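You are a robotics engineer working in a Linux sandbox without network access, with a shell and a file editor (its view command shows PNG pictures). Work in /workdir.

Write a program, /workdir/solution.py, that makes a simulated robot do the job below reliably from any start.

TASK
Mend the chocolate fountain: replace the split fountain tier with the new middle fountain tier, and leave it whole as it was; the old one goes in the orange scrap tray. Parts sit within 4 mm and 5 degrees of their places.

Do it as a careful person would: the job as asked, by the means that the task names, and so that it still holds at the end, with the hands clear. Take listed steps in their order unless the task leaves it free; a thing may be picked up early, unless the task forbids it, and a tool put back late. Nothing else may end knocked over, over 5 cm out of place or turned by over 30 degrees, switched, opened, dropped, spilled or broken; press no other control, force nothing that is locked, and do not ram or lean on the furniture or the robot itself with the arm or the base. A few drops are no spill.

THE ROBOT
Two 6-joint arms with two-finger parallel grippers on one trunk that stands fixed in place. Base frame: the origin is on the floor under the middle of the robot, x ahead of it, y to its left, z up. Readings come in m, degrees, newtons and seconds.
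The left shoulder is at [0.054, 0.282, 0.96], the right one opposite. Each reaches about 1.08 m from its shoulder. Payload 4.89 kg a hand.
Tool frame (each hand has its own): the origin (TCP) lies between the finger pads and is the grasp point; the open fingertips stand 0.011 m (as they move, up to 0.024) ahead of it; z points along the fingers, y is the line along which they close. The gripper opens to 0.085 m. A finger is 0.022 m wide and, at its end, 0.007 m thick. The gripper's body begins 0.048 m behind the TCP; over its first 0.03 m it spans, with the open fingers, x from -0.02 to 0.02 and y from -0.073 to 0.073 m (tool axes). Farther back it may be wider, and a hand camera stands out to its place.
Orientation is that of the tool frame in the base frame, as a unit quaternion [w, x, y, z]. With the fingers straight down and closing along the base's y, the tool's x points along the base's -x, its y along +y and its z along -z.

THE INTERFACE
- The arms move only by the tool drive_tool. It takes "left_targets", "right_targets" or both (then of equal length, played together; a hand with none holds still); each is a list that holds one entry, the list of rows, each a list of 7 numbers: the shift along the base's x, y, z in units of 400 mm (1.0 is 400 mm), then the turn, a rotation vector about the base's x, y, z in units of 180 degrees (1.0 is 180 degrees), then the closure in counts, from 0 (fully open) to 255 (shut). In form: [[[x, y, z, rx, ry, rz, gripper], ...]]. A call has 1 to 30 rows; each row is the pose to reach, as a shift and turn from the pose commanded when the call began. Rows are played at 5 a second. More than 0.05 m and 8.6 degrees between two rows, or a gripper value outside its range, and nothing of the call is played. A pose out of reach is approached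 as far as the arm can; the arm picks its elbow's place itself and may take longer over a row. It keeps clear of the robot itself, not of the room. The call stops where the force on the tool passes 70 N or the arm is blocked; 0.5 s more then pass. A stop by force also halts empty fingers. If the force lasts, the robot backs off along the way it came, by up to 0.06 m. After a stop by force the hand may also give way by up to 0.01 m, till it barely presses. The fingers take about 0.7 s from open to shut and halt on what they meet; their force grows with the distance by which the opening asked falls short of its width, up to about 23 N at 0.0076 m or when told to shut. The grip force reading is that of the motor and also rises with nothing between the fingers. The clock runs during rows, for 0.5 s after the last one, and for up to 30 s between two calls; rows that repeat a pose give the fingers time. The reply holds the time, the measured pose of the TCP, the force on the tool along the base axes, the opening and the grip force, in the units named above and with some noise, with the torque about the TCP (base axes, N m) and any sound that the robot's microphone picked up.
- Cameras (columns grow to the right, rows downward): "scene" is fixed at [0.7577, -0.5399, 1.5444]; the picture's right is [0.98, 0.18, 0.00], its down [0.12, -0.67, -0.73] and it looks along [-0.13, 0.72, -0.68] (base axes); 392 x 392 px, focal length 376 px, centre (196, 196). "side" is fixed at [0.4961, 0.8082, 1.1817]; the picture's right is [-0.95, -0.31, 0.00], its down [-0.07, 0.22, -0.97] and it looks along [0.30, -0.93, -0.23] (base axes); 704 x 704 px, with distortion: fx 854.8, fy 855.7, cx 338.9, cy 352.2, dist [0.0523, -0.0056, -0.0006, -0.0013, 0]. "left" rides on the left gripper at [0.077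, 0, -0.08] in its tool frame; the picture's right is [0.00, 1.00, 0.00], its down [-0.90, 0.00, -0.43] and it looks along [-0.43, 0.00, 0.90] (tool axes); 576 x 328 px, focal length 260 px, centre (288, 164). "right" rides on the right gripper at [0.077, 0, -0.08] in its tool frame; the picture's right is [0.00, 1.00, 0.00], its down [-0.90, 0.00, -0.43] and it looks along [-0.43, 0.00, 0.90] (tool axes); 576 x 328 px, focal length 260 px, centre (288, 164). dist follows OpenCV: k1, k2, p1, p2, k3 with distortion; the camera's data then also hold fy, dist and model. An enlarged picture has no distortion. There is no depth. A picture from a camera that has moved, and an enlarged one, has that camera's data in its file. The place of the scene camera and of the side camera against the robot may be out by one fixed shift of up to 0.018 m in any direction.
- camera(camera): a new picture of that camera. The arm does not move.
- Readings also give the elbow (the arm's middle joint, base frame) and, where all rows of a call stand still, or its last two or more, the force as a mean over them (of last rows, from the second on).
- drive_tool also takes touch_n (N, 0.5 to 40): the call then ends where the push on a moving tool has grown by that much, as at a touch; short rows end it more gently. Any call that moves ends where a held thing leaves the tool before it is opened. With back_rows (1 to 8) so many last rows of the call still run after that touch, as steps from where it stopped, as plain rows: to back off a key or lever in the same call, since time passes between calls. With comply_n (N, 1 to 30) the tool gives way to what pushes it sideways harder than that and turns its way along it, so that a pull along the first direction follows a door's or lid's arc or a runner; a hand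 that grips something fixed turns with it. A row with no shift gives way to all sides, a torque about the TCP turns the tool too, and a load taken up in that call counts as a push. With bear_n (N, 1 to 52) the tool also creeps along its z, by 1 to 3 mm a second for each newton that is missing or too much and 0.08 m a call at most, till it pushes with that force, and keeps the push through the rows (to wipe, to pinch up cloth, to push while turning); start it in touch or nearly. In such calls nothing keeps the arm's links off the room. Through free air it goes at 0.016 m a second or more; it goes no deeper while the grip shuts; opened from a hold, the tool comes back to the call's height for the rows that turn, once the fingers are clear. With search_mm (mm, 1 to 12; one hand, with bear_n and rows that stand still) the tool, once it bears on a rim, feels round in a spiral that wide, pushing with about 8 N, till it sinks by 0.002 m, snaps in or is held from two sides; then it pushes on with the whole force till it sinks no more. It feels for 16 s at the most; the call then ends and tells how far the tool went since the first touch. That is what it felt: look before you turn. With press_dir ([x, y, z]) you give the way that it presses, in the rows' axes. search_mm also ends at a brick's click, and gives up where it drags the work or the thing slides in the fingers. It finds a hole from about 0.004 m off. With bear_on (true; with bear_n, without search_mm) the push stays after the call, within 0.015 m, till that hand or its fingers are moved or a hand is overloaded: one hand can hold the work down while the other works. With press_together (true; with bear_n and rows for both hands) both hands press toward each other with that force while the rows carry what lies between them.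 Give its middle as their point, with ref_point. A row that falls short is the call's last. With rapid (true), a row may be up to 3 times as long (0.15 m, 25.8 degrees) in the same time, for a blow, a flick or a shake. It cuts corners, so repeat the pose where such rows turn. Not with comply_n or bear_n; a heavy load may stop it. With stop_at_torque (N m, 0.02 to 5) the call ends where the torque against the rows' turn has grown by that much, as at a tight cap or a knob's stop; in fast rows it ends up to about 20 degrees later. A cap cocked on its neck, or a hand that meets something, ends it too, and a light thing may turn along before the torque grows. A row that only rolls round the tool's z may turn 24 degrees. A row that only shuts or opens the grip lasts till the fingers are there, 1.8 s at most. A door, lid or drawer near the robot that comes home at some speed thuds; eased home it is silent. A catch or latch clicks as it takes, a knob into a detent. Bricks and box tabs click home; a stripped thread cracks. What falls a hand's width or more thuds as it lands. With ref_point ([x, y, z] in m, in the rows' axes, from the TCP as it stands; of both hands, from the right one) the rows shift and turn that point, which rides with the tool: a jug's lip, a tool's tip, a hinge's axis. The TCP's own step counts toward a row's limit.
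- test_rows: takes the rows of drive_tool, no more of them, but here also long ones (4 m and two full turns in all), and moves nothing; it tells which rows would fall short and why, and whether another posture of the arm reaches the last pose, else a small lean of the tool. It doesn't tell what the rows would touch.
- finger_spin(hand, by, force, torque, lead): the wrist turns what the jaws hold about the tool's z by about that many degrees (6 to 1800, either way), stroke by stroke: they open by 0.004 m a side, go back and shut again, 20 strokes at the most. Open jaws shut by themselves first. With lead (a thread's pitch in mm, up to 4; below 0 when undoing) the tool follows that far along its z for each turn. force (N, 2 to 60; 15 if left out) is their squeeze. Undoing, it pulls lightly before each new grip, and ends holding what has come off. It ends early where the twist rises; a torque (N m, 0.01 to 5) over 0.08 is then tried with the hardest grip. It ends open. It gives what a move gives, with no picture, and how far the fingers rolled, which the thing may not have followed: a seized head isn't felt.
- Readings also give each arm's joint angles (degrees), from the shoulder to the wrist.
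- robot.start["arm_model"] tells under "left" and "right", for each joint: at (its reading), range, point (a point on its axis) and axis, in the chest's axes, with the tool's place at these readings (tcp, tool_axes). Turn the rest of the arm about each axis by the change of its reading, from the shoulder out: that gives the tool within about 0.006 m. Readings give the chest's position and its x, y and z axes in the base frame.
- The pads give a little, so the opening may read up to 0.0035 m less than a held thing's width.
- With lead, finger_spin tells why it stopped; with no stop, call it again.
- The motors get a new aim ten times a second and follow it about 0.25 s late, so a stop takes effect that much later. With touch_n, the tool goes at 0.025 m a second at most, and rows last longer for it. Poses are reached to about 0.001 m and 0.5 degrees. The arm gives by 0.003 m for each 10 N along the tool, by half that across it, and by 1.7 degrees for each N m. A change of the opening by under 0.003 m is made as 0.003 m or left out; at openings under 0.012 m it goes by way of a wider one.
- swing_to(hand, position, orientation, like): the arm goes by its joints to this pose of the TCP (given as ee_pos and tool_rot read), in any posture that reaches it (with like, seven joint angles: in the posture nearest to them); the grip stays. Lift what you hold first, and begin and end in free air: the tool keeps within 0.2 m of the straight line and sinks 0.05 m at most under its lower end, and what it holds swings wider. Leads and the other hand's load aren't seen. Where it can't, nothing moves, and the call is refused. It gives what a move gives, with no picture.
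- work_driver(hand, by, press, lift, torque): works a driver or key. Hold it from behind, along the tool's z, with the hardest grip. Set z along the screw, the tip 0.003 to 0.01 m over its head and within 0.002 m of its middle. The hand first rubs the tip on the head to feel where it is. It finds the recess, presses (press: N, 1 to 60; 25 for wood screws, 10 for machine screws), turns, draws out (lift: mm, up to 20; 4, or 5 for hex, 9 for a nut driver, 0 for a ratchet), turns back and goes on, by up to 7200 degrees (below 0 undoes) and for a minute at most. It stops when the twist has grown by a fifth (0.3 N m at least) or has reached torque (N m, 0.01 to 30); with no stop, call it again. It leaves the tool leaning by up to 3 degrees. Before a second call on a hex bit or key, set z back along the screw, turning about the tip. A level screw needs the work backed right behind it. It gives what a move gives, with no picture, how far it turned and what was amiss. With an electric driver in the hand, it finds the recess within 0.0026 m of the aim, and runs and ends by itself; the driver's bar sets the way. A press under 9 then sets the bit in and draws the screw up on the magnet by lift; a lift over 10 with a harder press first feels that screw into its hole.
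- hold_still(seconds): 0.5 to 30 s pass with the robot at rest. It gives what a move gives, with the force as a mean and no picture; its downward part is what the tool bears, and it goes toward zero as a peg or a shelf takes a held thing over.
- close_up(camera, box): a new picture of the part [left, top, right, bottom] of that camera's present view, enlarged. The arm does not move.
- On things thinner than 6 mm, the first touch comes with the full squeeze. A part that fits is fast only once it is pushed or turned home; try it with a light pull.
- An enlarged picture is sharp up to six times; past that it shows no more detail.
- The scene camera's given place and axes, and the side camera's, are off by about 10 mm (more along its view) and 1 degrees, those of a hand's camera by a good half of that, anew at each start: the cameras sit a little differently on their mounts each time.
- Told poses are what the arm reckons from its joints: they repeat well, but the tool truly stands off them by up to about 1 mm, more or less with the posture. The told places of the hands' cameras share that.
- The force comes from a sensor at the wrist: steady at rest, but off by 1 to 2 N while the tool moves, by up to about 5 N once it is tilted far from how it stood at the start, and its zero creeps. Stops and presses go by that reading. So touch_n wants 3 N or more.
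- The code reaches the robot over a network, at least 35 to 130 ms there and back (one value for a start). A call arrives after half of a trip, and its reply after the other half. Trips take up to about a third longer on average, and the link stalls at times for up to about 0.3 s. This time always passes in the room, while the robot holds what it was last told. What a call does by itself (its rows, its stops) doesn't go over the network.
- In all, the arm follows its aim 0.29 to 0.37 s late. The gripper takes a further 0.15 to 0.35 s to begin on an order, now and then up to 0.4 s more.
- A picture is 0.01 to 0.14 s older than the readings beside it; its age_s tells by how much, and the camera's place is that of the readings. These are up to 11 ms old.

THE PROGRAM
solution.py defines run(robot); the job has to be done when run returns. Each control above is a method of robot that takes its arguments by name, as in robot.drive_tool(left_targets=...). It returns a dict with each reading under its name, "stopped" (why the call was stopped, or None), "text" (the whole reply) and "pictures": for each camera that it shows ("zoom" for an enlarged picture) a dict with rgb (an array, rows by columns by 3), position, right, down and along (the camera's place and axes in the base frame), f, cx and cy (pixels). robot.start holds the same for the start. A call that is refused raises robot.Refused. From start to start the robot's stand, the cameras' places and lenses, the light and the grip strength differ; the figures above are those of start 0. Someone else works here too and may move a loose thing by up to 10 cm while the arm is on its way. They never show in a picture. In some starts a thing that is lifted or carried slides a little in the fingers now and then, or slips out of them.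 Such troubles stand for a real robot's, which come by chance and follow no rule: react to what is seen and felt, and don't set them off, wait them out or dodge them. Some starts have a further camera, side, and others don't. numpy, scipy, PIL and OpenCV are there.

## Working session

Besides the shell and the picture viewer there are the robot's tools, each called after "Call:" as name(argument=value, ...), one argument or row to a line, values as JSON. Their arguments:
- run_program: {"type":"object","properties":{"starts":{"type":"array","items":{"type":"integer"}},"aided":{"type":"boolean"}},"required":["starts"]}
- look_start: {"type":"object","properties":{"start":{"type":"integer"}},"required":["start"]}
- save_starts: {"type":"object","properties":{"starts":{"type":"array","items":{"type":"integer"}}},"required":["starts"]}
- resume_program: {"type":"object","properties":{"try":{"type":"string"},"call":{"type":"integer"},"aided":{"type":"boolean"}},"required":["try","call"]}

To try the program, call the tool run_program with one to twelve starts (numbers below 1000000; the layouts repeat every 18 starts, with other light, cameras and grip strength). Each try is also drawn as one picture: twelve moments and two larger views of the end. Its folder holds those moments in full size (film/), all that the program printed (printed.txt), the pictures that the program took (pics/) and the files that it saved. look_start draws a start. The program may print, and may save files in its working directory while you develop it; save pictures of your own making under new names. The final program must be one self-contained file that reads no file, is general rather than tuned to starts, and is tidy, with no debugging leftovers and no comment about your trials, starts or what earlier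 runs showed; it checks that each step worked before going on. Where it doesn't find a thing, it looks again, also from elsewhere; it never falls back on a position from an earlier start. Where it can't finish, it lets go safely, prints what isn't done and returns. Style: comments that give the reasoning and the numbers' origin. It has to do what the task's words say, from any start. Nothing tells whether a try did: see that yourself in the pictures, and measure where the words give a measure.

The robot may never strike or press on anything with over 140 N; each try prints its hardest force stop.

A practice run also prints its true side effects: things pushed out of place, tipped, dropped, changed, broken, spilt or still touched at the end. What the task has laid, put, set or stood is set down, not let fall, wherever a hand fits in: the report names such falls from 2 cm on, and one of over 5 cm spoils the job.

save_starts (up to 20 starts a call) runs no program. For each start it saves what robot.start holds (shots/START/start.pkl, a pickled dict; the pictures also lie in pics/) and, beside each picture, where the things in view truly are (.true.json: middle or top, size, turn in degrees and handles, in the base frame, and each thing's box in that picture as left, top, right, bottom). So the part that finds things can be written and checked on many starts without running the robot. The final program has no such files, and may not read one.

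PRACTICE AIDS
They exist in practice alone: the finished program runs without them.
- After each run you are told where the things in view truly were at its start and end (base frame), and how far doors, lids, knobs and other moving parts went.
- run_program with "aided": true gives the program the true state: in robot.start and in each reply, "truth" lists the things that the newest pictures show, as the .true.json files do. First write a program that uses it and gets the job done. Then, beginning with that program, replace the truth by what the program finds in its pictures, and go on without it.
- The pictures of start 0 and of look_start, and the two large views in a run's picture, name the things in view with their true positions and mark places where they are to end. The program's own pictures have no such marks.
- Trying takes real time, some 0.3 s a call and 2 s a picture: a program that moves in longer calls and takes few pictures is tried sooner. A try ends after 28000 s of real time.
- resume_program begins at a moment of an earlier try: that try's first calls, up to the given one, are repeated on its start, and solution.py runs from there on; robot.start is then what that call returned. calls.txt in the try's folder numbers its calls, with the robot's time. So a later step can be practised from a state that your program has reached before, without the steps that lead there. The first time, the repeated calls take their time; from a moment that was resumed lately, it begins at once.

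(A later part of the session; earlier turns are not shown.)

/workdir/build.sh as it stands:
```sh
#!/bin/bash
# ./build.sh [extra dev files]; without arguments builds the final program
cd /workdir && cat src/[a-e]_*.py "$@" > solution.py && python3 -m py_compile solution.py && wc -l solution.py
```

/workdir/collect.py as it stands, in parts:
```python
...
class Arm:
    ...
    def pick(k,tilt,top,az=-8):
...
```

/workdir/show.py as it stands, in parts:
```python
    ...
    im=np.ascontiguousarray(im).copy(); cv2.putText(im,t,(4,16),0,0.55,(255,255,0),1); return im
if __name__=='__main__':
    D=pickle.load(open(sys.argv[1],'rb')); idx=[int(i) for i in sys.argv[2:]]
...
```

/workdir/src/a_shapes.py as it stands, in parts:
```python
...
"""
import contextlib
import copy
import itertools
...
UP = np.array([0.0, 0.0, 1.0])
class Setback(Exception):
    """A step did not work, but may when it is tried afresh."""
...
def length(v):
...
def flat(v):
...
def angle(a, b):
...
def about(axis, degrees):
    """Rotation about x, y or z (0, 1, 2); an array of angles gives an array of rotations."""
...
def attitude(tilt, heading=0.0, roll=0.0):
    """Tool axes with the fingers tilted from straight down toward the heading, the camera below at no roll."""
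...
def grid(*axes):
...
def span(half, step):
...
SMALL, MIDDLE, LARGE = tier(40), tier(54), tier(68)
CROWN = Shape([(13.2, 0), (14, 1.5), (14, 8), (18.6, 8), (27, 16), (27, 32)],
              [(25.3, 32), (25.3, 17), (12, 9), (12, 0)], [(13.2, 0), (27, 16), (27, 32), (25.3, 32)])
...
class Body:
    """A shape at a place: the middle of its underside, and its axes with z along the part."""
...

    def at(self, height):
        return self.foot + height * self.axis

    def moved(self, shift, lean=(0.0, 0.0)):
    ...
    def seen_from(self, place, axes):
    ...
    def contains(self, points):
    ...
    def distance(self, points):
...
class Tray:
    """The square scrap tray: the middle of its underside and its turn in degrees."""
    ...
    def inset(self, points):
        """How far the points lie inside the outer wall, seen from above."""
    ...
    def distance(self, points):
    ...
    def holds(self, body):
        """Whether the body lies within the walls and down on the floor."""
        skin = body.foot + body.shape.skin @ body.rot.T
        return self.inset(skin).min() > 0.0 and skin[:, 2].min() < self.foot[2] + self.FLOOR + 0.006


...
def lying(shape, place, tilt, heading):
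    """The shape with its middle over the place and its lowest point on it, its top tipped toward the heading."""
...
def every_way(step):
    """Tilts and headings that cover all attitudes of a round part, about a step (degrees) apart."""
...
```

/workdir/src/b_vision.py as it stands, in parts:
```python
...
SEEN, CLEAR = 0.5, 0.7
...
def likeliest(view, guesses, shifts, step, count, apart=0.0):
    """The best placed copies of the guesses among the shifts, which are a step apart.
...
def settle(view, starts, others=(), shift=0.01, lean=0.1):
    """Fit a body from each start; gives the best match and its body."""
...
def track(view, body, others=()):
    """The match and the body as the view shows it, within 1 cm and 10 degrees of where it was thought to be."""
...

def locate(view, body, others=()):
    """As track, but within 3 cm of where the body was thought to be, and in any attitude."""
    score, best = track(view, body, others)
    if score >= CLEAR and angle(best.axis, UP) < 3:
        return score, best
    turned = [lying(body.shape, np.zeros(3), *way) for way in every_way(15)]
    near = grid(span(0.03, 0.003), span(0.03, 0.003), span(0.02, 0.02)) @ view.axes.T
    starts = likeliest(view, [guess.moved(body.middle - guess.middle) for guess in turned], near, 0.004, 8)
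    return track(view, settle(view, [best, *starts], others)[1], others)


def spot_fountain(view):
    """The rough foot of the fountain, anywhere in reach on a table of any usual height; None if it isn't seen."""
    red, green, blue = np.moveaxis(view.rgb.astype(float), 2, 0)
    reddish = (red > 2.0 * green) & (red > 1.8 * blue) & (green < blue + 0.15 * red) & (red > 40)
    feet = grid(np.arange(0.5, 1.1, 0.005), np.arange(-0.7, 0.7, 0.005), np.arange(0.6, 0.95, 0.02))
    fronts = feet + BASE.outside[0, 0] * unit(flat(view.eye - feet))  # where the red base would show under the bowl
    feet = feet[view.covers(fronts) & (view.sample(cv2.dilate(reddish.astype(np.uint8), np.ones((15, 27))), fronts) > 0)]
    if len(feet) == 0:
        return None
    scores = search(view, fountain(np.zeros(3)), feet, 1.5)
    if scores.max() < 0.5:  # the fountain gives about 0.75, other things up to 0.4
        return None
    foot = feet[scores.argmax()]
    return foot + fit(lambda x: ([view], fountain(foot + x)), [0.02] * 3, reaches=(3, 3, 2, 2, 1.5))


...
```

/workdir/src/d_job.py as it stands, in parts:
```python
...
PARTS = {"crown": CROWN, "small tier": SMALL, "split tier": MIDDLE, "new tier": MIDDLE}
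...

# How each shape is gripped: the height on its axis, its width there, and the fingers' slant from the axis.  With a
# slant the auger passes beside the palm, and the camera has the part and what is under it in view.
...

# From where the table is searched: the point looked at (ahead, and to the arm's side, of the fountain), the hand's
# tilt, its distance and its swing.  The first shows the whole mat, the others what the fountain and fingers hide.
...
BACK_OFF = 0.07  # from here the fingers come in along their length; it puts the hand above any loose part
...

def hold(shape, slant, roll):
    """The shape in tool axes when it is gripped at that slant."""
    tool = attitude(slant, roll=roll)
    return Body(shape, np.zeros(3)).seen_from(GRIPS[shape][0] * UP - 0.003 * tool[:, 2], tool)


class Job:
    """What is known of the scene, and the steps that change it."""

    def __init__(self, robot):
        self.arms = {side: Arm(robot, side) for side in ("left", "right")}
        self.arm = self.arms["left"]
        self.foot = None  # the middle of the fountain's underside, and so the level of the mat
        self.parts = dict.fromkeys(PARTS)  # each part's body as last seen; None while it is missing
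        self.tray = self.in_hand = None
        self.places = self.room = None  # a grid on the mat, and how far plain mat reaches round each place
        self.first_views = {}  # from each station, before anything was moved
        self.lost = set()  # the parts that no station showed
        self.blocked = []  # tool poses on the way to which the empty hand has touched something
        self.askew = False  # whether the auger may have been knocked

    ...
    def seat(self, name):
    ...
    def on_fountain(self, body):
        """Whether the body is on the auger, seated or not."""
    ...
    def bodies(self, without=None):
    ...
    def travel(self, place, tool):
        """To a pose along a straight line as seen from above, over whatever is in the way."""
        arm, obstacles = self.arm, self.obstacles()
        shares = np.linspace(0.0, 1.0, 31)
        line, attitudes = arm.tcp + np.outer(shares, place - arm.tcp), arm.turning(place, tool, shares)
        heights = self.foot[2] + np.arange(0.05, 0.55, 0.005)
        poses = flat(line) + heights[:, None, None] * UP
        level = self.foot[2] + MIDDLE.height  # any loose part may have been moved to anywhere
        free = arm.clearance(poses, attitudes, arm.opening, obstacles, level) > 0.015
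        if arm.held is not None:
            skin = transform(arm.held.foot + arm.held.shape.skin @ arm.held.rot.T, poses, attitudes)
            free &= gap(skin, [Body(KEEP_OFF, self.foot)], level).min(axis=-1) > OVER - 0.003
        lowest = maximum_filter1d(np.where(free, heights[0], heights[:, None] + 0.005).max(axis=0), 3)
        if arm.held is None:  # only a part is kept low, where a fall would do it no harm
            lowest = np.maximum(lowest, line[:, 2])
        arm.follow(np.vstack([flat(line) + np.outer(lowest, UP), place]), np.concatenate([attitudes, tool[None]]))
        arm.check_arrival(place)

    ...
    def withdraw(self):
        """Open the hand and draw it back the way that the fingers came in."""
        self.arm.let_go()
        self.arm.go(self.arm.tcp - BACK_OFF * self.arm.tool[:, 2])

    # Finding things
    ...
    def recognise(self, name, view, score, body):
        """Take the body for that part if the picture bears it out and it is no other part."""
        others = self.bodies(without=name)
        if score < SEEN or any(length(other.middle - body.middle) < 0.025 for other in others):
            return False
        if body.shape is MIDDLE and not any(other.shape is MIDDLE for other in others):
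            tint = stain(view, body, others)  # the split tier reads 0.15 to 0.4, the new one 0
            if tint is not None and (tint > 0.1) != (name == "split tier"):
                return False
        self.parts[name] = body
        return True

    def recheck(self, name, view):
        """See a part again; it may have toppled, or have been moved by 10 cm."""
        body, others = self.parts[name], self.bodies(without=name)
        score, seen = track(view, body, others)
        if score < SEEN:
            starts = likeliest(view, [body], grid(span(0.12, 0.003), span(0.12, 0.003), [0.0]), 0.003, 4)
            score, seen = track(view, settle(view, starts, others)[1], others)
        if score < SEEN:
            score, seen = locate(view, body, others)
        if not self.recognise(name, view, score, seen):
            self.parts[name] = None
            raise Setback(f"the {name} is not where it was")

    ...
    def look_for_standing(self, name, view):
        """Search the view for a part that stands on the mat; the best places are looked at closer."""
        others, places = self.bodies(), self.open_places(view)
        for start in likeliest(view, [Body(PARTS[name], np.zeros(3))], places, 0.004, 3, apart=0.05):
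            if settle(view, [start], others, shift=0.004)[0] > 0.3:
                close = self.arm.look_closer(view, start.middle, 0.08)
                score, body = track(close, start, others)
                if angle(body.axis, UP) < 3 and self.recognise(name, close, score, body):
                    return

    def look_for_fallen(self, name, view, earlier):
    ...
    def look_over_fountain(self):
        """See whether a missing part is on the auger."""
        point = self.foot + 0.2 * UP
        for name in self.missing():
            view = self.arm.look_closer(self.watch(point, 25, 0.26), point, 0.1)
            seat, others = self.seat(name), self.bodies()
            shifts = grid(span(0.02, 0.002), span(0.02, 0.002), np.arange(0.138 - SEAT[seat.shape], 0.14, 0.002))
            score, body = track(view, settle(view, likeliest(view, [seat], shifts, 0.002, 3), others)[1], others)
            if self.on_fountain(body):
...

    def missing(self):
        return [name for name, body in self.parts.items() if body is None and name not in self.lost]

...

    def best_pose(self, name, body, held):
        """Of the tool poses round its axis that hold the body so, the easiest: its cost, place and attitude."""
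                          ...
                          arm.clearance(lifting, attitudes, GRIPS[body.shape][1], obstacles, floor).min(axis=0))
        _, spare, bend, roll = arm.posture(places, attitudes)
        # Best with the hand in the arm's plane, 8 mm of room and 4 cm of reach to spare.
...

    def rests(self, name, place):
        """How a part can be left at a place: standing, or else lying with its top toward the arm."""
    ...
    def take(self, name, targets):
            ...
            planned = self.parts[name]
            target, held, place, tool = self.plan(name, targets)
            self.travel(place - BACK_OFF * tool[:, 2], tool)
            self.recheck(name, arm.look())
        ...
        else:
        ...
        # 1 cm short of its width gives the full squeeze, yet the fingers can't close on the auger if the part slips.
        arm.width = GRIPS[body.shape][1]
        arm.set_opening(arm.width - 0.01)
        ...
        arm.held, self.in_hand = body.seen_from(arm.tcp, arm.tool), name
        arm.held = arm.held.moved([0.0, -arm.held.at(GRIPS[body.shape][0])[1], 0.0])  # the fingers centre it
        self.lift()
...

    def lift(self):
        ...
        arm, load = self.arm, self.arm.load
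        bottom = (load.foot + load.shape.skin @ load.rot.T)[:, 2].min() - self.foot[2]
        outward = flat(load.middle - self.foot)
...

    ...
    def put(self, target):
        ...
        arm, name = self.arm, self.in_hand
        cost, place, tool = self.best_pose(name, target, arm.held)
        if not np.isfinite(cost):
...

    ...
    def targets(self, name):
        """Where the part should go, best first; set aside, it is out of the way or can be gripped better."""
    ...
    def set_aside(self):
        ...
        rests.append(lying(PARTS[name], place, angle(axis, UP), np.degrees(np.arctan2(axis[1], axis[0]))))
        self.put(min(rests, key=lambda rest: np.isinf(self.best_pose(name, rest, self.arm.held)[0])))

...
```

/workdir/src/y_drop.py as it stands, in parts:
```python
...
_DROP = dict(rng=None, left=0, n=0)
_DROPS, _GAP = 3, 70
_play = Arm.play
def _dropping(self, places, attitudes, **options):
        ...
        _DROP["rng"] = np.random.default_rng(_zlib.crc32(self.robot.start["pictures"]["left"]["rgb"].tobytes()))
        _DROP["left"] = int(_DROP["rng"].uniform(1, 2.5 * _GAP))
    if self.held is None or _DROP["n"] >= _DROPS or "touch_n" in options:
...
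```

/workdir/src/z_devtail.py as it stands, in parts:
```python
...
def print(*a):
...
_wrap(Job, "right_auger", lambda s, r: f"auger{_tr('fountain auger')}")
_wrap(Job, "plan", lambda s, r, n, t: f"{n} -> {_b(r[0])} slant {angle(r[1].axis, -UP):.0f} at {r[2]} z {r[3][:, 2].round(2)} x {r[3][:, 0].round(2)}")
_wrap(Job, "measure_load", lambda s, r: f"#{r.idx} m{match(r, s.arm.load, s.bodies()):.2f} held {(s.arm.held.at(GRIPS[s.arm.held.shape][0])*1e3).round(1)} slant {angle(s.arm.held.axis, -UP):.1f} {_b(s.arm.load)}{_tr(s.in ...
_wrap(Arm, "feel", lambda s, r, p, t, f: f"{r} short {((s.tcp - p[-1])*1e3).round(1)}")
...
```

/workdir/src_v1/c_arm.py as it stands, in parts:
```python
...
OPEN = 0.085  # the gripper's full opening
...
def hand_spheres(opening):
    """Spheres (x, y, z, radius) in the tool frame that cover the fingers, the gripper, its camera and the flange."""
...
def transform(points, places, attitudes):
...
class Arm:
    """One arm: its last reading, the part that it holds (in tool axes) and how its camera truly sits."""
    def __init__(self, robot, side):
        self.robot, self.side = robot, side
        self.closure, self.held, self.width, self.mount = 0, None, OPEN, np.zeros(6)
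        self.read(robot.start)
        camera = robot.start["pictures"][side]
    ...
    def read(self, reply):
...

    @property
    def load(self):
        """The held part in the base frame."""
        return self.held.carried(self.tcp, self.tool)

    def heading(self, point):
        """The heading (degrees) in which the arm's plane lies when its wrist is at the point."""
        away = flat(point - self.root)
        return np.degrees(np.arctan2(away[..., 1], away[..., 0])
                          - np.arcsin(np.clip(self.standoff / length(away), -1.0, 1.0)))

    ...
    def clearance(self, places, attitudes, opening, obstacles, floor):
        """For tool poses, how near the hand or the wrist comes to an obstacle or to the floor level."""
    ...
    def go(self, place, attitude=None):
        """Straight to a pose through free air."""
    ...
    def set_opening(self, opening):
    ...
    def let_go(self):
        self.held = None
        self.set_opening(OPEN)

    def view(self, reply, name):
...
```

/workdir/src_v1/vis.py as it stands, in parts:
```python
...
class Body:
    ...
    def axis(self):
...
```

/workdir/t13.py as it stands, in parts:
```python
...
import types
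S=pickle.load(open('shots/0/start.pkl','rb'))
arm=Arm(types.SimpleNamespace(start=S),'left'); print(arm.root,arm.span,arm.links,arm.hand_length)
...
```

```bash
cd /workdir && python3 odd.py 011 12; grep -A14 DROP runs/011_start24/log.txt | cut -c1-170
```

```text
011_start23  232.1 #
    158.7 stop: None ['heard: thud'] [0.783 0.2263 1.0536] [1.8, 0.1, 1.0] 0.0664
    158.7 ## DROP at [0.783 0.2263 1.0536]
    158.7 ## Setback: dropped on purpose.
    163.2 recognise #39 crown True m0.57 [850.8 149.4 896.6] t5.4 TRUE [742. 252. 765.] t0 0.0s
    163.2 look_over_fountain auger TRUE [840. 170. 911.] t0 0.9s
    166.2 ## Setback: there is no room to take the crown.
    170.5 look_over_fountain auger TRUE [840. 170. 911.] t0 0.0s
    171.8 ## Setback: there is no room to take the crown.
    175.9 look_over_fountain auger TRUE [840. 170. 911.] t0 0.0s
    177.3 ## Setback: there is no room to take the crown.
    181.4 look_over_fountain auger TRUE [840. 170. 911.] t0 0.0s
    182.8 ## Setback: there is no room to take the crown.
011_start24  219.4 #
    85.2 ## DROP at [ 0.8694 -0.0966 0.868 ]
    85.2 ## Setback: dropped on purpose.
    90.7 recognise #27 split tier False m0.20 [826.4 230.8 922.1] t4.6 TRUE [867. -7. 793.] t21 0.0s
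    90.7 look_over_fountain auger TRUE [840. 220. 911.] t0 0.6s
    93.3 recognise #32 split tier False m0.68 [723.9 19. 774.4] t0.3 TRUE [867. -7. 793.] t21 0.0s
    93.3 recognise #36 split tier True m0.84 [864.8 -7.2 793.2] t20.9 TRUE [867. -7. 793.] t21 0.0s
    93.3 look_for_fallen #28 (#11) split tier 6.1s
    106.4 recognise #39 split tier True m0.83 [866.9 -6.3 792.6] t20.6 TRUE [867. -7. 793.] t21 0.0s
    110.4 recognise #40 split tier True m0.82 [866.9 -6.4 792.3] t20.6 TRUE [867. -7. 793.] t21 0.0s
    147.6 right_auger auger TRUE [840. 220. 911.] t0 0.1s
011_start25  690.4 #
    155.6 stop: None ['heard: thud'] [0.7836 0.1768 1.0547] [-0.5, 0.0, 1.3] 0.066
    155.6 ## DROP at [0.7836 0.1768 1.0547]
    155.6 ## Setback: dropped on purpose.
    159.8 recognise #39 crown False m0.37 [814.1 116.3 932.7] t9.0 TRUE [828. 226. 765.] t180 0.0s
    159.8 look_over_fountain auger TRUE [840. 120. 911.] t0 0.8s
    162.6 recognise #42 crown True m0.55 [828.6 225.1 749.6] t0.4 TRUE [828. 226. 765.] t180 0.0s
    188.1 right_auger auger TRUE [840. 120. 911.] t0 0.1s
    192.2 recognise #44 crown True m0.53 [828.1 226. 751.1] t2.2 TRUE [828. 226. 765.] t180 0.0s
    196.3 recognise #45 crown True m0.71 [827.8 225.9 765.6] t179.6 TRUE [828. 226. 765.] t180 0.0s
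    201.3 ## Setback: there is no room to take the crown.
    203.9 look_over_fountain auger TRUE [840. 120. 911.] t0 0.0s
    206.8 recognise #48 crown True m0.55 [828.9 224.9 749.7] t0.5 TRUE [828. 226. 765.] t180 0.0s
  85.2 ## DROP at [ 0.8694 -0.0966  0.868 ]
  85.2 ## Setback: dropped on purpose.
  90.7 recognise #27 split tier False m0.20 [826.4 230.8 922.1] t4.6 TRUE [867.  -7. 793.] t21 0.0s
  90.7 look_over_fountain auger TRUE [840. 220. 911.] t0 0.6s
  93.3 look_for_tray #28 (array([ 0.873 , -0.1163,  0.748 ]), np.float64(2.0)) TRUE [ 875. -115.  753.] tNone 0.9s
  93.3 recognise #30 crown True m0.92 [718.7 344.4 764.2] t0.0 TRUE [720. 345. 765.] t0 0.0s
  93.3 look_for_standing #28 crown 0.4s
  93.3 recognise #31 small tier True m0.82 [745.3 460.1 773.2] t0.2 TRUE [745. 460. 776.] t0 0.0s
  93.3 look_for_standing #28 small tier 0.3s
  93.3 recognise #32 split tier False m0.68 [723.9  19.  774.4] t0.3 TRUE [867.  -7. 793.] t21 0.0s
  93.3 look_for_standing #28 split tier 1.2s
  93.3 recognise #35 new tier True m0.70 [723.9  19.  774.4] t0.3 TRUE [725.  20. 776.] t0 0.0s
  93.3 look_for_standing #28 new tier 0.6s
  93.3 recognise #36 split tier True m0.84 [864.8  -7.2 793.2] t20.9 TRUE [867.  -7. 793.] t21 0.0s
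  93.3 look_for_fallen #28 (#11) split tier 6.1s
```

```bash
cd /workdir && cat > ed.py <<'E'
def sub(path,old,new):
    s=open(path).read(); assert s.count(old)==1,(path,old[:60],s.count(old)); open(path,'w').write(s.replace(old,new))
def between(path,a,b,new):
    s=open(path).read(); i=s.index(a); j=s.index(b,i) if b else len(s); open(path,'w').write(s[:i]+new+s[j:])
A,B,C,D,Z='src/a_shapes.py','src/b_vision.py','src/c_arm.py','src/d_job.py','src/z_devtail.py'
E
python3 - <<'E'
from ed import *
between(D,'# How each shape is gripped','# From where the table','''# Each shape is gripped across a round wall.  With the fingers at a slant from its axis (degrees), the auger passes
# beside the palm, and the camera has the part and what is under it in view.
Grip = collections.namedtuple("Grip", "width bottom top height slant")
GRIPS = {CROWN: Grip(0.054, 0.016, 0.032, 0.031, 30), SMALL: Grip(0.038, 0.028, 0.054, 0.051, 45),
         MIDDLE: Grip(0.038, 0.028, 0.054, 0.051, 45)}
# The tilts at which a part can be left lying, from its outline; from 80 degrees the crown rolls on to 51.
LYING = {CROWN: (51, 80), SMALL: (111,), MIDDLE: (123,)}

''')
sub(A,'import contextlib\n','import collections\nimport contextlib\n')
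between(D,'def hold(','class Job','''def holds(shape):
    """The ways to hold a shape: a cost, the opening that the fingers come with, and the shape in tool axes."""
    grip = GRIPS[shape]
    spheres, wall = hand_spheres(grip.width), np.arange(grip.bottom, grip.top, 0.001)
    for slant, roll, lower, back in itertools.product(range(0, 181, 15), (0, 180), (0, 0.009, 0.018), (0.003, 0.012)):
        tool = attitude(slant, roll=roll)
        held = Body(shape, np.zeros(3)).seen_from((grip.height - lower) * UP - back * tool[:, 2], tool)
        x, _, z = held.at(wall[:, None]).T
        contact = np.sum((np.abs(x) < 0.011) & (z > -0.012) & (z < 0.02))  # mm of the wall between the pads
        if contact >= 10 and np.min(held.distance(spheres[:, :3]) - spheres[:, 3]) > -0.003:
            cost = ((slant - grip.slant) / 20) ** 2 + (lower + back) / 0.005
            yield cost, OPEN, held
            yield cost + 4, grip.width + 0.014, held


''')
between(D,'    def best_pose','        _, spare, bend, roll','''    def best_pose(self, name, body, opening, held):
        """Of the tool poses round its axis that hold the body so, the easiest: its cost, place and attitude."""
        arm, obstacles = self.arm, self.obstacles(without=name)
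        attitudes = body.rot @ about(2, np.arange(0.0, 360.0, 7.5)) @ held.rot.T
        places = body.foot - attitudes @ held.foot
        back = places - BACK_OFF * attitudes[:, :, 2]
        floor = min(self.foot[2], (body.foot + body.shape.skin @ body.rot.T)[:, 2].min())
        coming = np.array([places, (places + back) / 2, back, back + 0.05 * UP, back + 0.12 * UP])
        lifting = np.array([places, places + 0.04 * UP, places + 0.1 * UP])
        room = np.minimum(arm.clearance(coming, attitudes, opening, [body, *obstacles], floor).min(axis=0),
                          arm.clearance(lifting, attitudes, GRIPS[body.shape].width, obstacles, floor).min(axis=0))
''')
E
cat > t14.py <<'E'
from dev import *
import types,multiprocessing as mp
S=pickle.load(open('shots/0/start.pkl','rb'))
def mk(fy,state):
    j=Job(types.SimpleNamespace(start=S)); F=j.foot=np.array([.84,fy,.749]); j.tray=Tray(F+[.035,-.335,0],0.)
    j.parts={'crown':Body(CROWN,F+[-.12,.125,0]),'small tier':Body(SMALL,F+[-.095,.24,0]),'split tier':Body(MIDDLE,F+[.035,-.335,.004]),'new tier':Body(MIDDLE,F+[-.115,-.2,0])}
    for n in state: j.parts[n]=j.seat(n)
    j.places=(F+grid(span(.25,.005),span(.5,.005),[0.])).reshape(101,-1,3); d=j.places-F
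    plain=(d[...,0]>-.185)&(d[...,0]<.105)&(abs(d[...,1])<.41)&(length(d-[.06,-.16,0])>.025)&(length(d-[-.115,-.2,0])>.06)&(length(d)>.1)
    j.room=cv2.distanceTransform(np.pad(plain,1).astype(np.uint8),cv2.DIST_L2,5)[1:-1,1:-1]*.005
    return j
if __name__=='__main__':
    for sh in (CROWN,SMALL,MIDDLE): print(len(list(holds(sh))))
    j=mk(.17,['new tier']); t=time.time()
    for c,o,h in holds(SMALL): j.best_pose('small tier',j.parts['small tier'],o,h)
    print(time.time()-t, mp.cpu_count())
E
python3 t14.py
```

```text
264
128
116
0.3405113220214844 2
```

```bash
cd /workdir && python3 - <<'E'
from ed import *
between(D,'    def rests','    # Handling','''    def rests(self, name, place):
        """How a part can be left at a place: best standing, or else lying with its top toward the arm."""
        shape, toward = PARTS[name], self.arm.heading(place) + 180
        return [Body(shape, place)] + [lying(shape, place, tilt, toward + swing)
                                       for swing in (0, 45, -45, 90, -90, 135, -135) for tilt in LYING[shape]]

    def plan(self, name, targets):
        """The first target that the part can be brought to in one hold, that hold, and the tool pose to take it."""
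        body, picks = self.parts[name], []
        for cost, opening, held in holds(body.shape):
            effort, place, tool = self.best_pose(name, body, opening, held)
            if np.isfinite(effort):
                picks.append((cost + effort, opening, held, place, tool))
        for target in targets:
            costs = [pick[0] + self.best_pose(name, target, *pick[1:3])[0] for pick in picks]
            if np.isfinite(costs).any():
                return target, *picks[np.argmin(costs)][1:]
        raise Setback(f"there is no room to take the {name}")

''')
E
cat > t15.py <<'E'
from t14 import *
STATE={'crown':['new tier','small tier'],'small tier':['new tier'],'new tier':[],'split tier':[]}
def chain(a):
    name,off,tilt,hd=a; j=mk(.17,STATE[name]); sh=PARTS[name]
    if name=='split tier': pass
    j.parts[name]=lying(sh,j.foot+off,tilt,hd)
    b=j.parts[name]
    for o in j.bodies(without=name):
        if o.contains(b.foot+sh.skin@b.rot.T).any(): return '.'
    for k in range(1,5):
        try: t,*r=j.plan(name,j.targets(name))
        except Setback: return 'X' if k==1 else 'x'
        if j.on_fountain(t) or (name=='split tier' and j.tray.holds(t)): return str(k)
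        if abs(angle(t.axis,UP)-80)<1: t=lying(sh,flat(t.middle)+j.foot*UP,51,np.degrees(np.arctan2(t.axis[1],t.axis[0])))
        j.parts[name]=t
    return 'L'
if __name__=='__main__':
  with mp.Pool(2) as P:
    for name,tilts,r in (('small tier',(0,111),.125),('new tier',(0,123),.14),('crown',(0,51,180),.108)):
        if len(sys.argv)>1 and name[0] not in sys.argv[1]: continue
        offs=[np.array([r*np.cos(a),r*np.sin(a),0]) for a in np.radians([180,135,90,45,0,-90])]+[np.array(o) for o in ([-.12,.3,0],[.02,.25,0],[.2,.3,-.009])]
        print(name,[tuple((o[:2]*100).round().astype(int).tolist()) for o in offs])
        for tilt in tilts:
            H=range(0,360,45) if 0<tilt<180 else [0]
            print(f'{tilt:4d}',' '.join(''.join(P.map(chain,[(name,o,tilt,h) for h in H])).ljust(8) for o in offs),flush=True)
E
time python3 t15.py
```

```text
small tier [(-12, 0), (-9, 9), (0, 12), (9, 9), (12, 0), (0, -12), (-12, 30), (2, 25), (20, 30)]
   0 1        .        1        1        X        1        1        1        1       
 111 2XX1111X .XX1X.X2 X111XX2X 111XX2XX XX1XXXXX XX2XX111 11111111 11111111 XXX111XX
new tier [(-14, 0), (-10, 10), (0, 14), (10, 10), (14, 0), (0, -14), (-12, 30), (2, 25), (20, 30)]
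   0 1        .        1        1        X        1        .        1        1       
 123 XX11111X ..X.1XX. 21112XXX X211XXXX XX1XXXXX XXXX112X X....X22 22112122 XXX111XX
crown [(-11, 0), (-8, 8), (0, 11), (8, 8), (11, 0), (0, -11), (-12, 30), (2, 25), (20, 30)]
   0 1        1        1        1        X        1        1        1        1       
  51 1XX111XX XX111X21 X111XX1X X11XX1XX XXXXXXXX XX1XX11X 11111111 11111111 11111111
 180 2        2        2        2        X        2        2        2        2       
real	1m31.741s
user	2m27.520s
sys	0m0.342s
```

```bash
cd /workdir && python3 - <<'E'
from ed import *
sub(A,'''    def at(self, height):
''','''    @property
    def skin(self):
        return self.foot + self.shape.skin @ self.rot.T

    @property
    def lowest(self):
        return self.skin[:, 2].min()

    def at(self, height):
''')
sub(A,'''        skin = body.foot + body.shape.skin @ body.rot.T
        return self.inset(skin).min() > 0.0 and skin[:, 2].min() < self.foot[2] + self.FLOOR + 0.006
''','''        return self.inset(body.skin).min() > 0.0 and body.lowest < self.foot[2] + self.FLOOR + 0.006
''')
between(B,'def locate','def spot_fountain','''def locate(view, body, others=()):
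    """As track, but within 3 cm of where the body was thought to be, and in any attitude."""
    turned = [lying(body.shape, np.zeros(3), *way) for way in every_way(15)]
    near = grid(span(0.03, 0.003), span(0.03, 0.003), span(0.02, 0.02)) @ view.axes.T
    starts = likeliest(view, [guess.moved(body.middle - guess.middle) for guess in turned], near, 0.004, 8)
    return track(view, settle(view, [body, *starts], others)[1], others)


''')
sub(C,'''        self.closure, self.held, self.width, self.mount = 0, None, OPEN, np.zeros(6)
''','''        self.closure, self.held, self.mount = 0, None, np.zeros(6)
        self.width = self.spread = OPEN  # the opening on the held part, and the one that lets it go
''')
sub(C,'''        self.set_opening(OPEN)
''','''        self.set_opening(self.spread)
''')
sub(D,'transform(arm.held.foot + arm.held.shape.skin @ arm.held.rot.T, poses','transform(arm.held.skin, poses')
sub(D,'''        self.arm.let_go()
        self.arm.go(self.arm.tcp - BACK_OFF * self.arm.tool[:, 2])
''','''        arm = self.arm
        arm.let_go()
        arm.go(arm.tcp - BACK_OFF * arm.tool[:, 2])
        if arm.spread < OPEN:
            arm.spread = OPEN
            arm.let_go()
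''')
sub(D,'''        if score < SEEN or any(length(other.middle - body.middle) < 0.025 for other in others):
            return False
''','''        sunk = body.lowest < self.foot[2] - 0.018  # the table is 9 mm under the mat
        if score < SEEN or sunk or any(length(other.middle - body.middle) < 0.025 for other in others):
            return False
''')
between(D,'        score, seen = track(view, body, others)','        if not self.recognise(name, view, score, seen)','''        score, seen = track(view, body, others)
        if score < SEEN:
            starts = likeliest(view, [body], grid(span(0.12, 0.003), span(0.12, 0.003), [0.0]), 0.003, 4)
            score, seen = track(view, settle(view, starts, others)[1], others)
        if score < CLEAR and not self.on_fountain(body):
            score, seen = locate(view, seen if score >= SEEN else body, others)
''')
sub(D,'''                score, body = track(close, start, others)
''','''                score, body = track(close, start, others)
                if SEEN <= score < CLEAR:  # a part that stands on its head has much the same outline
                    score, body = locate(close, body, others)
''')
between(D,'            seat, others = self.seat(name), self.bodies()','    def missing','''            others = self.bodies()
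            top = max(body.at(body.shape.height)[2] for body in others if self.on_fountain(body))
            shifts = grid(span(0.02, 0.002), span(0.02, 0.002), np.arange(top - 0.008, point[2] + 0.06, 0.002))
            starts = likeliest(view, [Body(PARTS[name], flat(self.foot))], shifts, 0.002, 3)
            score, body = track(view, settle(view, starts, others)[1], others)
            if self.on_fountain(body) and body.foot[2] > top - 0.012:  # its spigot is at most 8 mm in the neck below
                self.recognise(name, view, score, body)

''')
sub(D,'min(self.foot[2], (body.foot + body.shape.skin @ body.rot.T)[:, 2].min())','min(self.foot[2], body.lowest)')
sub(D,'''            target, held, place, tool = self.plan(name, targets)
''','''            target, arm.spread, held, place, tool = self.plan(name, targets)
            if abs(arm.opening - arm.spread) > 0.003:
                arm.let_go()
''')
sub(D,'arm.width = GRIPS[body.shape][1]','arm.width = GRIPS[body.shape].width')
sub(D,'arm.held.at(GRIPS[body.shape][0])','arm.held.at(GRIPS[body.shape].height)')
sub(D,'(load.foot + load.shape.skin @ load.rot.T)[:, 2].min() - self.foot[2]','load.lowest - self.foot[2]')
sub(D,'self.best_pose(name, target, arm.held)','self.best_pose(name, target, arm.spread, arm.held)')
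sub(D,'self.best_pose(name, rest, self.arm.held)','self.best_pose(name, rest, self.arm.spread, self.arm.held)')
sub(Z,'slant {angle(r[1].axis, -UP):.0f} at {r[2]} z {r[3][:, 2].round(2)} x {r[3][:, 0].round(2)}','open {r[1]:.3f} slant {angle(r[2].axis, -UP):.0f} at {r[3]} z {r[4][:, 2].round(2)} x {r[4][:, 0].round(2)}')
sub(Z,'GRIPS[s.arm.held.shape][0]','GRIPS[s.arm.held.shape].height')
sub('src/y_drop.py','_DROPS, _GAP = 3, 70','_DROPS, _GAP = 3, 45')
sub('src/y_drop.py','2.5 * _GAP','1.5 * _GAP')
sub('src/y_drop.py','_play = Arm.play','MAX_SETBACKS = 7\n_play = Arm.play')
E
./build.sh src/y_drop.py src/z_devtail.py; sed -n '/    def take/,/    def lift/p' src/d_job.py
```

```text
1298 solution.py
    def take(self, name, targets):
        """Grip the part and lift it clear; gives the target that the grip serves."""
        arm = self.arm
        for _ in range(4):
            planned = self.parts[name]
            target, arm.spread, held, place, tool = self.plan(name, targets)
            if abs(arm.opening - arm.spread) > 0.003:
                arm.let_go()
            self.travel(place - BACK_OFF * tool[:, 2], tool)
            self.recheck(name, arm.look())
            body = self.parts[name]
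            if length(body.middle - planned.middle) > 0.012 or angle(body.axis, planned.axis) > 10:
                continue
            place, tool = aim(body, held, tool)
            if arm.feel([place], tool, 6):
                self.blocked.append((place, tool))
                raise Setback(f"the hand touched something on its way to the {name}")
            self.recheck(name, arm.look())
            if length(self.parts[name].middle - body.middle) < 0.004:
                break
            self.withdraw()
        else:
            raise Setback(f"the {name} does not stay in its place")
        body, self.parts[name] = self.parts[name], None
        # 1 cm short of its width gives the full squeeze, yet the fingers can't close on the auger if the part slips.
        arm.width = GRIPS[body.shape].width
        arm.set_opening(arm.width - 0.01)
        if abs(arm.opening - arm.width) > 0.004:
            raise Setback(f"the fingers did not close on the {name}")
        arm.held, self.in_hand = body.seen_from(arm.tcp, arm.tool), name
        arm.held = arm.held.moved([0.0, -arm.held.at(GRIPS[body.shape].height)[1], 0.0])  # the fingers centre it
        self.lift()
        return target

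    def lift(self):
```

Call:
run_program(
  starts=[26,27,28,29,30,31,32,33],
  aided=true,
)

```text
start 26: the program ran to its end; ended at 506 s after 317 calls; force stops 0; side effects: none; picture: runs/012_start26/film.png
truly, at the start (base frame, m): large fountain tier middle [0.84, 0.17, 0.868], turned -90.0 degrees; middle fountain tier middle [0.725, -0.03, 0.776], turned -90.0 degrees; small fountain tier middle [0.84, 0.17, 0.96], turned -90.0 degrees; fountain auger middle [0.84, 0.17, 0.911], turned -90.0 degrees; fountain crown middle [0.84, 0.17, 0.995], turned -90.0 degrees; split fountain tier middle [0.84, 0.17, 0.914], turned -90.0 degrees; orange scrap tray top [0.875, -0.165, 0.753], turned -90.0 degrees
truly, at the end (base frame, m): large fountain tier middle [0.84, 0.171, 0.868], turned -90.0 degrees; middle fountain tier middle [0.84, 0.17, 0.914], turned -69.0 degrees; small fountain tier middle [0.84, 0.17, 0.96], turned -80.0 degrees; fountain auger middle [0.84, 0.17, 0.911], turned -92.0 degrees; fountain crown middle [0.841, 0.17, 0.995], turned -115.0 degrees; split fountain tier middle [0.876, -0.164, 0.78], turned -111.0 degrees; orange scrap tray top [0.875, -0.165, 0.753], turned -90.0 degrees; chocolate fountain base middle [0.84, 0.17, 0.799], turned -90.0 degrees; fountain kit board middle [0.8, 0.17, 0.759], turned -90.0 degrees
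Setback: it slipped out of the fingers.
Setback: dropped on purpose.
Setback: the split tier is not where it was.
Setback: it slipped out of the fingers.
Setback: dropped on purpose.
Setback: there is no room to take the split tier.
Setback: dropped on purpose.
The fountain is whole and the split tier is in the tray.
t 505.6 pics 138

start 27: the program ran to its end; ended at 440 s after 275 calls; force stops 0; side effects: none; picture: runs/012_start27/film.png
truly, at the start (base frame, m): large fountain tier middle [0.84, 0.22, 0.868], turned -90.0 degrees; middle fountain tier middle [0.725, 0.02, 0.776], turned -90.0 degrees; small fountain tier middle [0.84, 0.22, 0.96], turned -90.0 degrees; fountain auger middle [0.84, 0.22, 0.911], turned -90.0 degrees; fountain crown middle [0.84, 0.22, 0.995], turned -90.0 degrees; split fountain tier middle [0.84, 0.22, 0.914], turned -90.0 degrees; orange scrap tray top [0.875, -0.115, 0.753], turned -90.0 degrees
truly, at the end (base frame, m): large fountain tier middle [0.84, 0.221, 0.868], turned -90.0 degrees; middle fountain tier middle [0.84, 0.221, 0.914], turned -179.0 degrees; small fountain tier middle [0.84, 0.22, 0.96], turned -90.0 degrees; fountain auger middle [0.841, 0.221, 0.911], turned -93.0 degrees; fountain crown middle [0.841, 0.22, 0.995], turned -90.0 degrees; split fountain tier middle [0.878, -0.114, 0.78], turned -97.0 degrees; orange scrap tray top [0.875, -0.115, 0.753], turned -90.0 degrees; chocolate fountain base middle [0.84, 0.22, 0.799], turned -90.0 degrees; fountain kit board middle [0.8, 0.22, 0.759], turned -90.0 degrees
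Setback: dropped on purpose.
Setback: dropped on purpose.
Setback: dropped on purpose.
Setback: something is in the way of the new tier.
The fountain is whole and the split tier is in the tray.
t 439.4 pics 107

start 28: the program ran to its end; ended at 324 s after 212 calls; force stops 0; side effects: none; picture: runs/012_start28/film.png
truly, at the start (base frame, m): large fountain tier middle [0.84, 0.12, 0.868], turned -90.0 degrees; middle fountain tier middle [0.725, -0.08, 0.776], turned -90.0 degrees; small fountain tier middle [0.84, 0.12, 0.96], turned -90.0 degrees; fountain auger middle [0.84, 0.12, 0.911], turned -90.0 degrees; fountain crown middle [0.84, 0.12, 0.995], turned -90.0 degrees; split fountain tier middle [0.84, 0.12, 0.914], turned -90.0 degrees; orange scrap tray top [0.875, -0.215, 0.753], turned -90.0 degrees
truly, at the end (base frame, m): large fountain tier middle [0.84, 0.12, 0.868], turned -90.0 degrees; middle fountain tier middle [0.841, 0.121, 0.914], turned -75.0 degrees; small fountain tier middle [0.84, 0.121, 0.96], turned -84.0 degrees; fountain auger middle [0.84, 0.12, 0.911], turned -95.0 degrees; fountain crown middle [0.84, 0.12, 0.995], turned -97.0 degrees; split fountain tier middle [0.878, -0.211, 0.78], turned -109.0 degrees; orange scrap tray top [0.875, -0.215, 0.753], turned -90.0 degrees; chocolate fountain base middle [0.84, 0.12, 0.799], turned -90.0 degrees; fountain kit board middle [0.8, 0.12, 0.759], turned -90.0 degrees
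Setback: dropped on purpose.
Setback: it slipped out of the fingers.
Setback: dropped on purpose.
The fountain is whole and the split tier is in the tray.
t 323.8 pics 83

start 29: the program ran to its end; ended at 300 s after 209 calls; force stops 0; side effects: none; picture: runs/012_start29/film.png
truly, at the start (base frame, m): large fountain tier middle [0.84, 0.17, 0.868], turned -90.0 degrees; middle fountain tier middle [0.725, -0.03, 0.776], turned -90.0 degrees; small fountain tier middle [0.84, 0.17, 0.96], turned -90.0 degrees; fountain auger middle [0.84, 0.17, 0.911], turned -90.0 degrees; fountain crown middle [0.84, 0.17, 0.995], turned -90.0 degrees; split fountain tier middle [0.84, 0.17, 0.914], turned -90.0 degrees; orange scrap tray top [0.875, -0.165, 0.753], turned -90.0 degrees
truly, at the end (base frame, m): large fountain tier middle [0.839, 0.17, 0.868], turned -90.0 degrees; middle fountain tier middle [0.699, 0.26, 0.793], turned 128.0 degrees; small fountain tier middle [0.76, 0.406, 0.776], turned -75.0 degrees; fountain auger middle [0.838, 0.17, 0.911], turned -75.0 degrees; fountain crown middle [0.725, 0.303, 0.765], turned -81.0 degrees; split fountain tier middle [0.876, -0.164, 0.78], turned -112.0 degrees; orange scrap tray top [0.875, -0.165, 0.753], turned -90.0 degrees
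Setback: dropped on purpose.
Setback: dropped on purpose.
Setback: there is no room to take the new tier.
Setback: there is no room to take the new tier.
Setback: there is no room to take the new tier.
Setback: there is no room to take the new tier.
Setback: there is no room to take the new tier.
Setback: there is no room to take the new tier.
Stopping: too many steps have failed.
Not done: the new tier is not on its seat; the small tier is not on its seat; the crown is not on its seat.
t 299.8 pics 113

start 30: the program ran to its end; ended at 324 s after 198 calls; force stops 0; side effects: none; picture: runs/012_start30/film.png
truly, at the start (base frame, m): large fountain tier middle [0.84, 0.22, 0.868], turned -90.0 degrees; middle fountain tier middle [0.725, 0.02, 0.776], turned -90.0 degrees; small fountain tier middle [0.84, 0.22, 0.96], turned -90.0 degrees; fountain auger middle [0.84, 0.22, 0.911], turned -90.0 degrees; fountain crown middle [0.84, 0.22, 0.995], turned -90.0 degrees; split fountain tier middle [0.84, 0.22, 0.914], turned -90.0 degrees; orange scrap tray top [0.875, -0.115, 0.753], turned -90.0 degrees
truly, at the end (base frame, m): large fountain tier middle [0.84, 0.22, 0.868], turned -90.0 degrees; middle fountain tier middle [0.84, 0.22, 0.914], turned -79.0 degrees; small fountain tier middle [0.84, 0.22, 0.96], turned -68.0 degrees; fountain auger middle [0.84, 0.22, 0.911], turned -87.0 degrees; fountain crown middle [0.84, 0.221, 0.995], turned -80.0 degrees; split fountain tier middle [0.876, -0.116, 0.78], turned -166.0 degrees; orange scrap tray top [0.875, -0.116, 0.753], turned -90.0 degrees; chocolate fountain base middle [0.84, 0.22, 0.799], turned -90.0 degrees; fountain kit board middle [0.8, 0.22, 0.759],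 turned -90.0 degrees
Setback: dropped on purpose.
Setback: dropped on purpose.
Setback: dropped on purpose.
The fountain is whole and the split tier is in the tray.
t 323.6 pics 78

start 31: the program ran to its end; ended at 457 s after 307 calls; force stops 0; side effects: none; picture: runs/012_start31/film.png
truly, at the start (base frame, m): large fountain tier middle [0.84, 0.12, 0.868], turned -90.0 degrees; middle fountain tier middle [0.725, -0.08, 0.776], turned -90.0 degrees; small fountain tier middle [0.84, 0.12, 0.96], turned -90.0 degrees; fountain auger middle [0.84, 0.12, 0.911], turned -90.0 degrees; fountain crown middle [0.84, 0.12, 0.995], turned -90.0 degrees; split fountain tier middle [0.84, 0.12, 0.914], turned -90.0 degrees; orange scrap tray top [0.875, -0.215, 0.753], turned -90.0 degrees
truly, at the end (base frame, m): large fountain tier middle [0.839, 0.12, 0.868], turned -89.0 degrees; middle fountain tier middle [0.839, 0.12, 0.914], turned -78.0 degrees; small fountain tier middle [0.84, 0.12, 0.96], turned -19.0 degrees; fountain auger middle [0.84, 0.121, 0.911], turned -84.0 degrees; fountain crown middle [0.84, 0.121, 0.995], turned -82.0 degrees; split fountain tier middle [0.882, -0.2, 0.792], turned -119.0 degrees; orange scrap tray top [0.875, -0.215, 0.753], turned -90.0 degrees; chocolate fountain base middle [0.84, 0.12, 0.799], turned -90.0 degrees; fountain kit board middle [0.8, 0.12, 0.759], turned -90.0 degrees
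Setback: dropped on purpose.
Setback: dropped on purpose.
Setback: dropped on purpose.
Setback: it slipped out of the fingers.
Setback: something is in the way of the small tier.
Setback: there is no room to take the split tier.
Setback: it slipped out of the fingers.
The fountain is whole and the split tier is in the tray.
t 457.1 pics 142

start 32: the program ran to its end; ended at 199 s after 146 calls; force stops 0; side effects: none; picture: runs/012_start32/film.png
truly, at the start (base frame, m): large fountain tier middle [0.84, 0.17, 0.868], turned -90.0 degrees; middle fountain tier middle [0.725, -0.03, 0.776], turned -90.0 degrees; small fountain tier middle [0.84, 0.17, 0.96], turned -90.0 degrees; fountain auger middle [0.84, 0.17, 0.911], turned -90.0 degrees; fountain crown middle [0.84, 0.17, 0.995], turned -90.0 degrees; split fountain tier middle [0.84, 0.17, 0.914], turned -90.0 degrees; orange scrap tray top [0.875, -0.165, 0.753], turned -90.0 degrees
truly, at the end (base frame, m): large fountain tier middle [0.84, 0.171, 0.868], turned -90.0 degrees; middle fountain tier middle [0.85, 0.049, 0.779], turned -37.0 degrees; small fountain tier middle [0.771, 0.385, 0.776], turned -75.0 degrees; fountain auger middle [0.84, 0.172, 0.911], turned -109.0 degrees; fountain crown middle [0.73, 0.275, 0.765], turned -69.0 degrees; split fountain tier middle [0.874, -0.167, 0.78], turned -112.0 degrees; orange scrap tray top [0.875, -0.165, 0.753], turned -90.0 degrees
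Setback: dropped on purpose.
Setback: dropped on purpose.
Setback: there is no room to take the new tier.
Setback: there is no room to take the new tier.
Setback: there is no room to take the new tier.
Setback: there is no room to take the new tier.
Setback: there is no room to take the new tier.
Setback: there is no room to take the new tier.
Stopping: too many steps have failed.
Not done: the new tier is not on its seat; the small tier is not on its seat; the crown is not on its seat.
t 199.2 pics 72

start 33: the program ran to its end; ended at 121 s after 85 calls; force stops 0; side effects: wk tier split was dropped, not set down; picture: runs/012_start33/film.png
truly, at the start (base frame, m): large fountain tier middle [0.84, 0.22, 0.868], turned -90.0 degrees; middle fountain tier middle [0.725, 0.02, 0.776], turned -90.0 degrees; small fountain tier middle [0.84, 0.22, 0.96], turned -90.0 degrees; fountain auger middle [0.84, 0.22, 0.911], turned -90.0 degrees; fountain crown middle [0.84, 0.22, 0.995], turned -90.0 degrees; split fountain tier middle [0.84, 0.22, 0.914], turned -90.0 degrees; orange scrap tray top [0.875, -0.115, 0.753], turned -90.0 degrees
truly, at the end (base frame, m): large fountain tier middle [0.84, 0.219, 0.868], turned -91.0 degrees; middle fountain tier middle [0.725, 0.02, 0.776], turned -90.0 degrees; small fountain tier middle [0.757, 0.435, 0.776], turned -66.0 degrees; fountain auger middle [0.84, 0.218, 0.911], turned -94.0 degrees; fountain crown middle [0.721, 0.345, 0.765], turned -73.0 degrees; split fountain tier middle [1.157, -0.02, 0.77], turned -113.0 degrees; orange scrap tray top [0.875, -0.115, 0.753], turned -90.0 degrees; chocolate fountain base middle [0.84, 0.22, 0.799], turned -90.0 degrees; fountain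 kit board middle [0.8, 0.22, 0.759], turned -90.0 degrees
Setback: dropped on purpose.
Setback: dropped on purpose.
Stopping: row 1 steps farther than a row can; nothing moved.
Not done: the new tier is not on its seat; the small tier is not on its seat; the crown is not on its seat; the split tier is not in the tray.
t 120.5 pics 44
```

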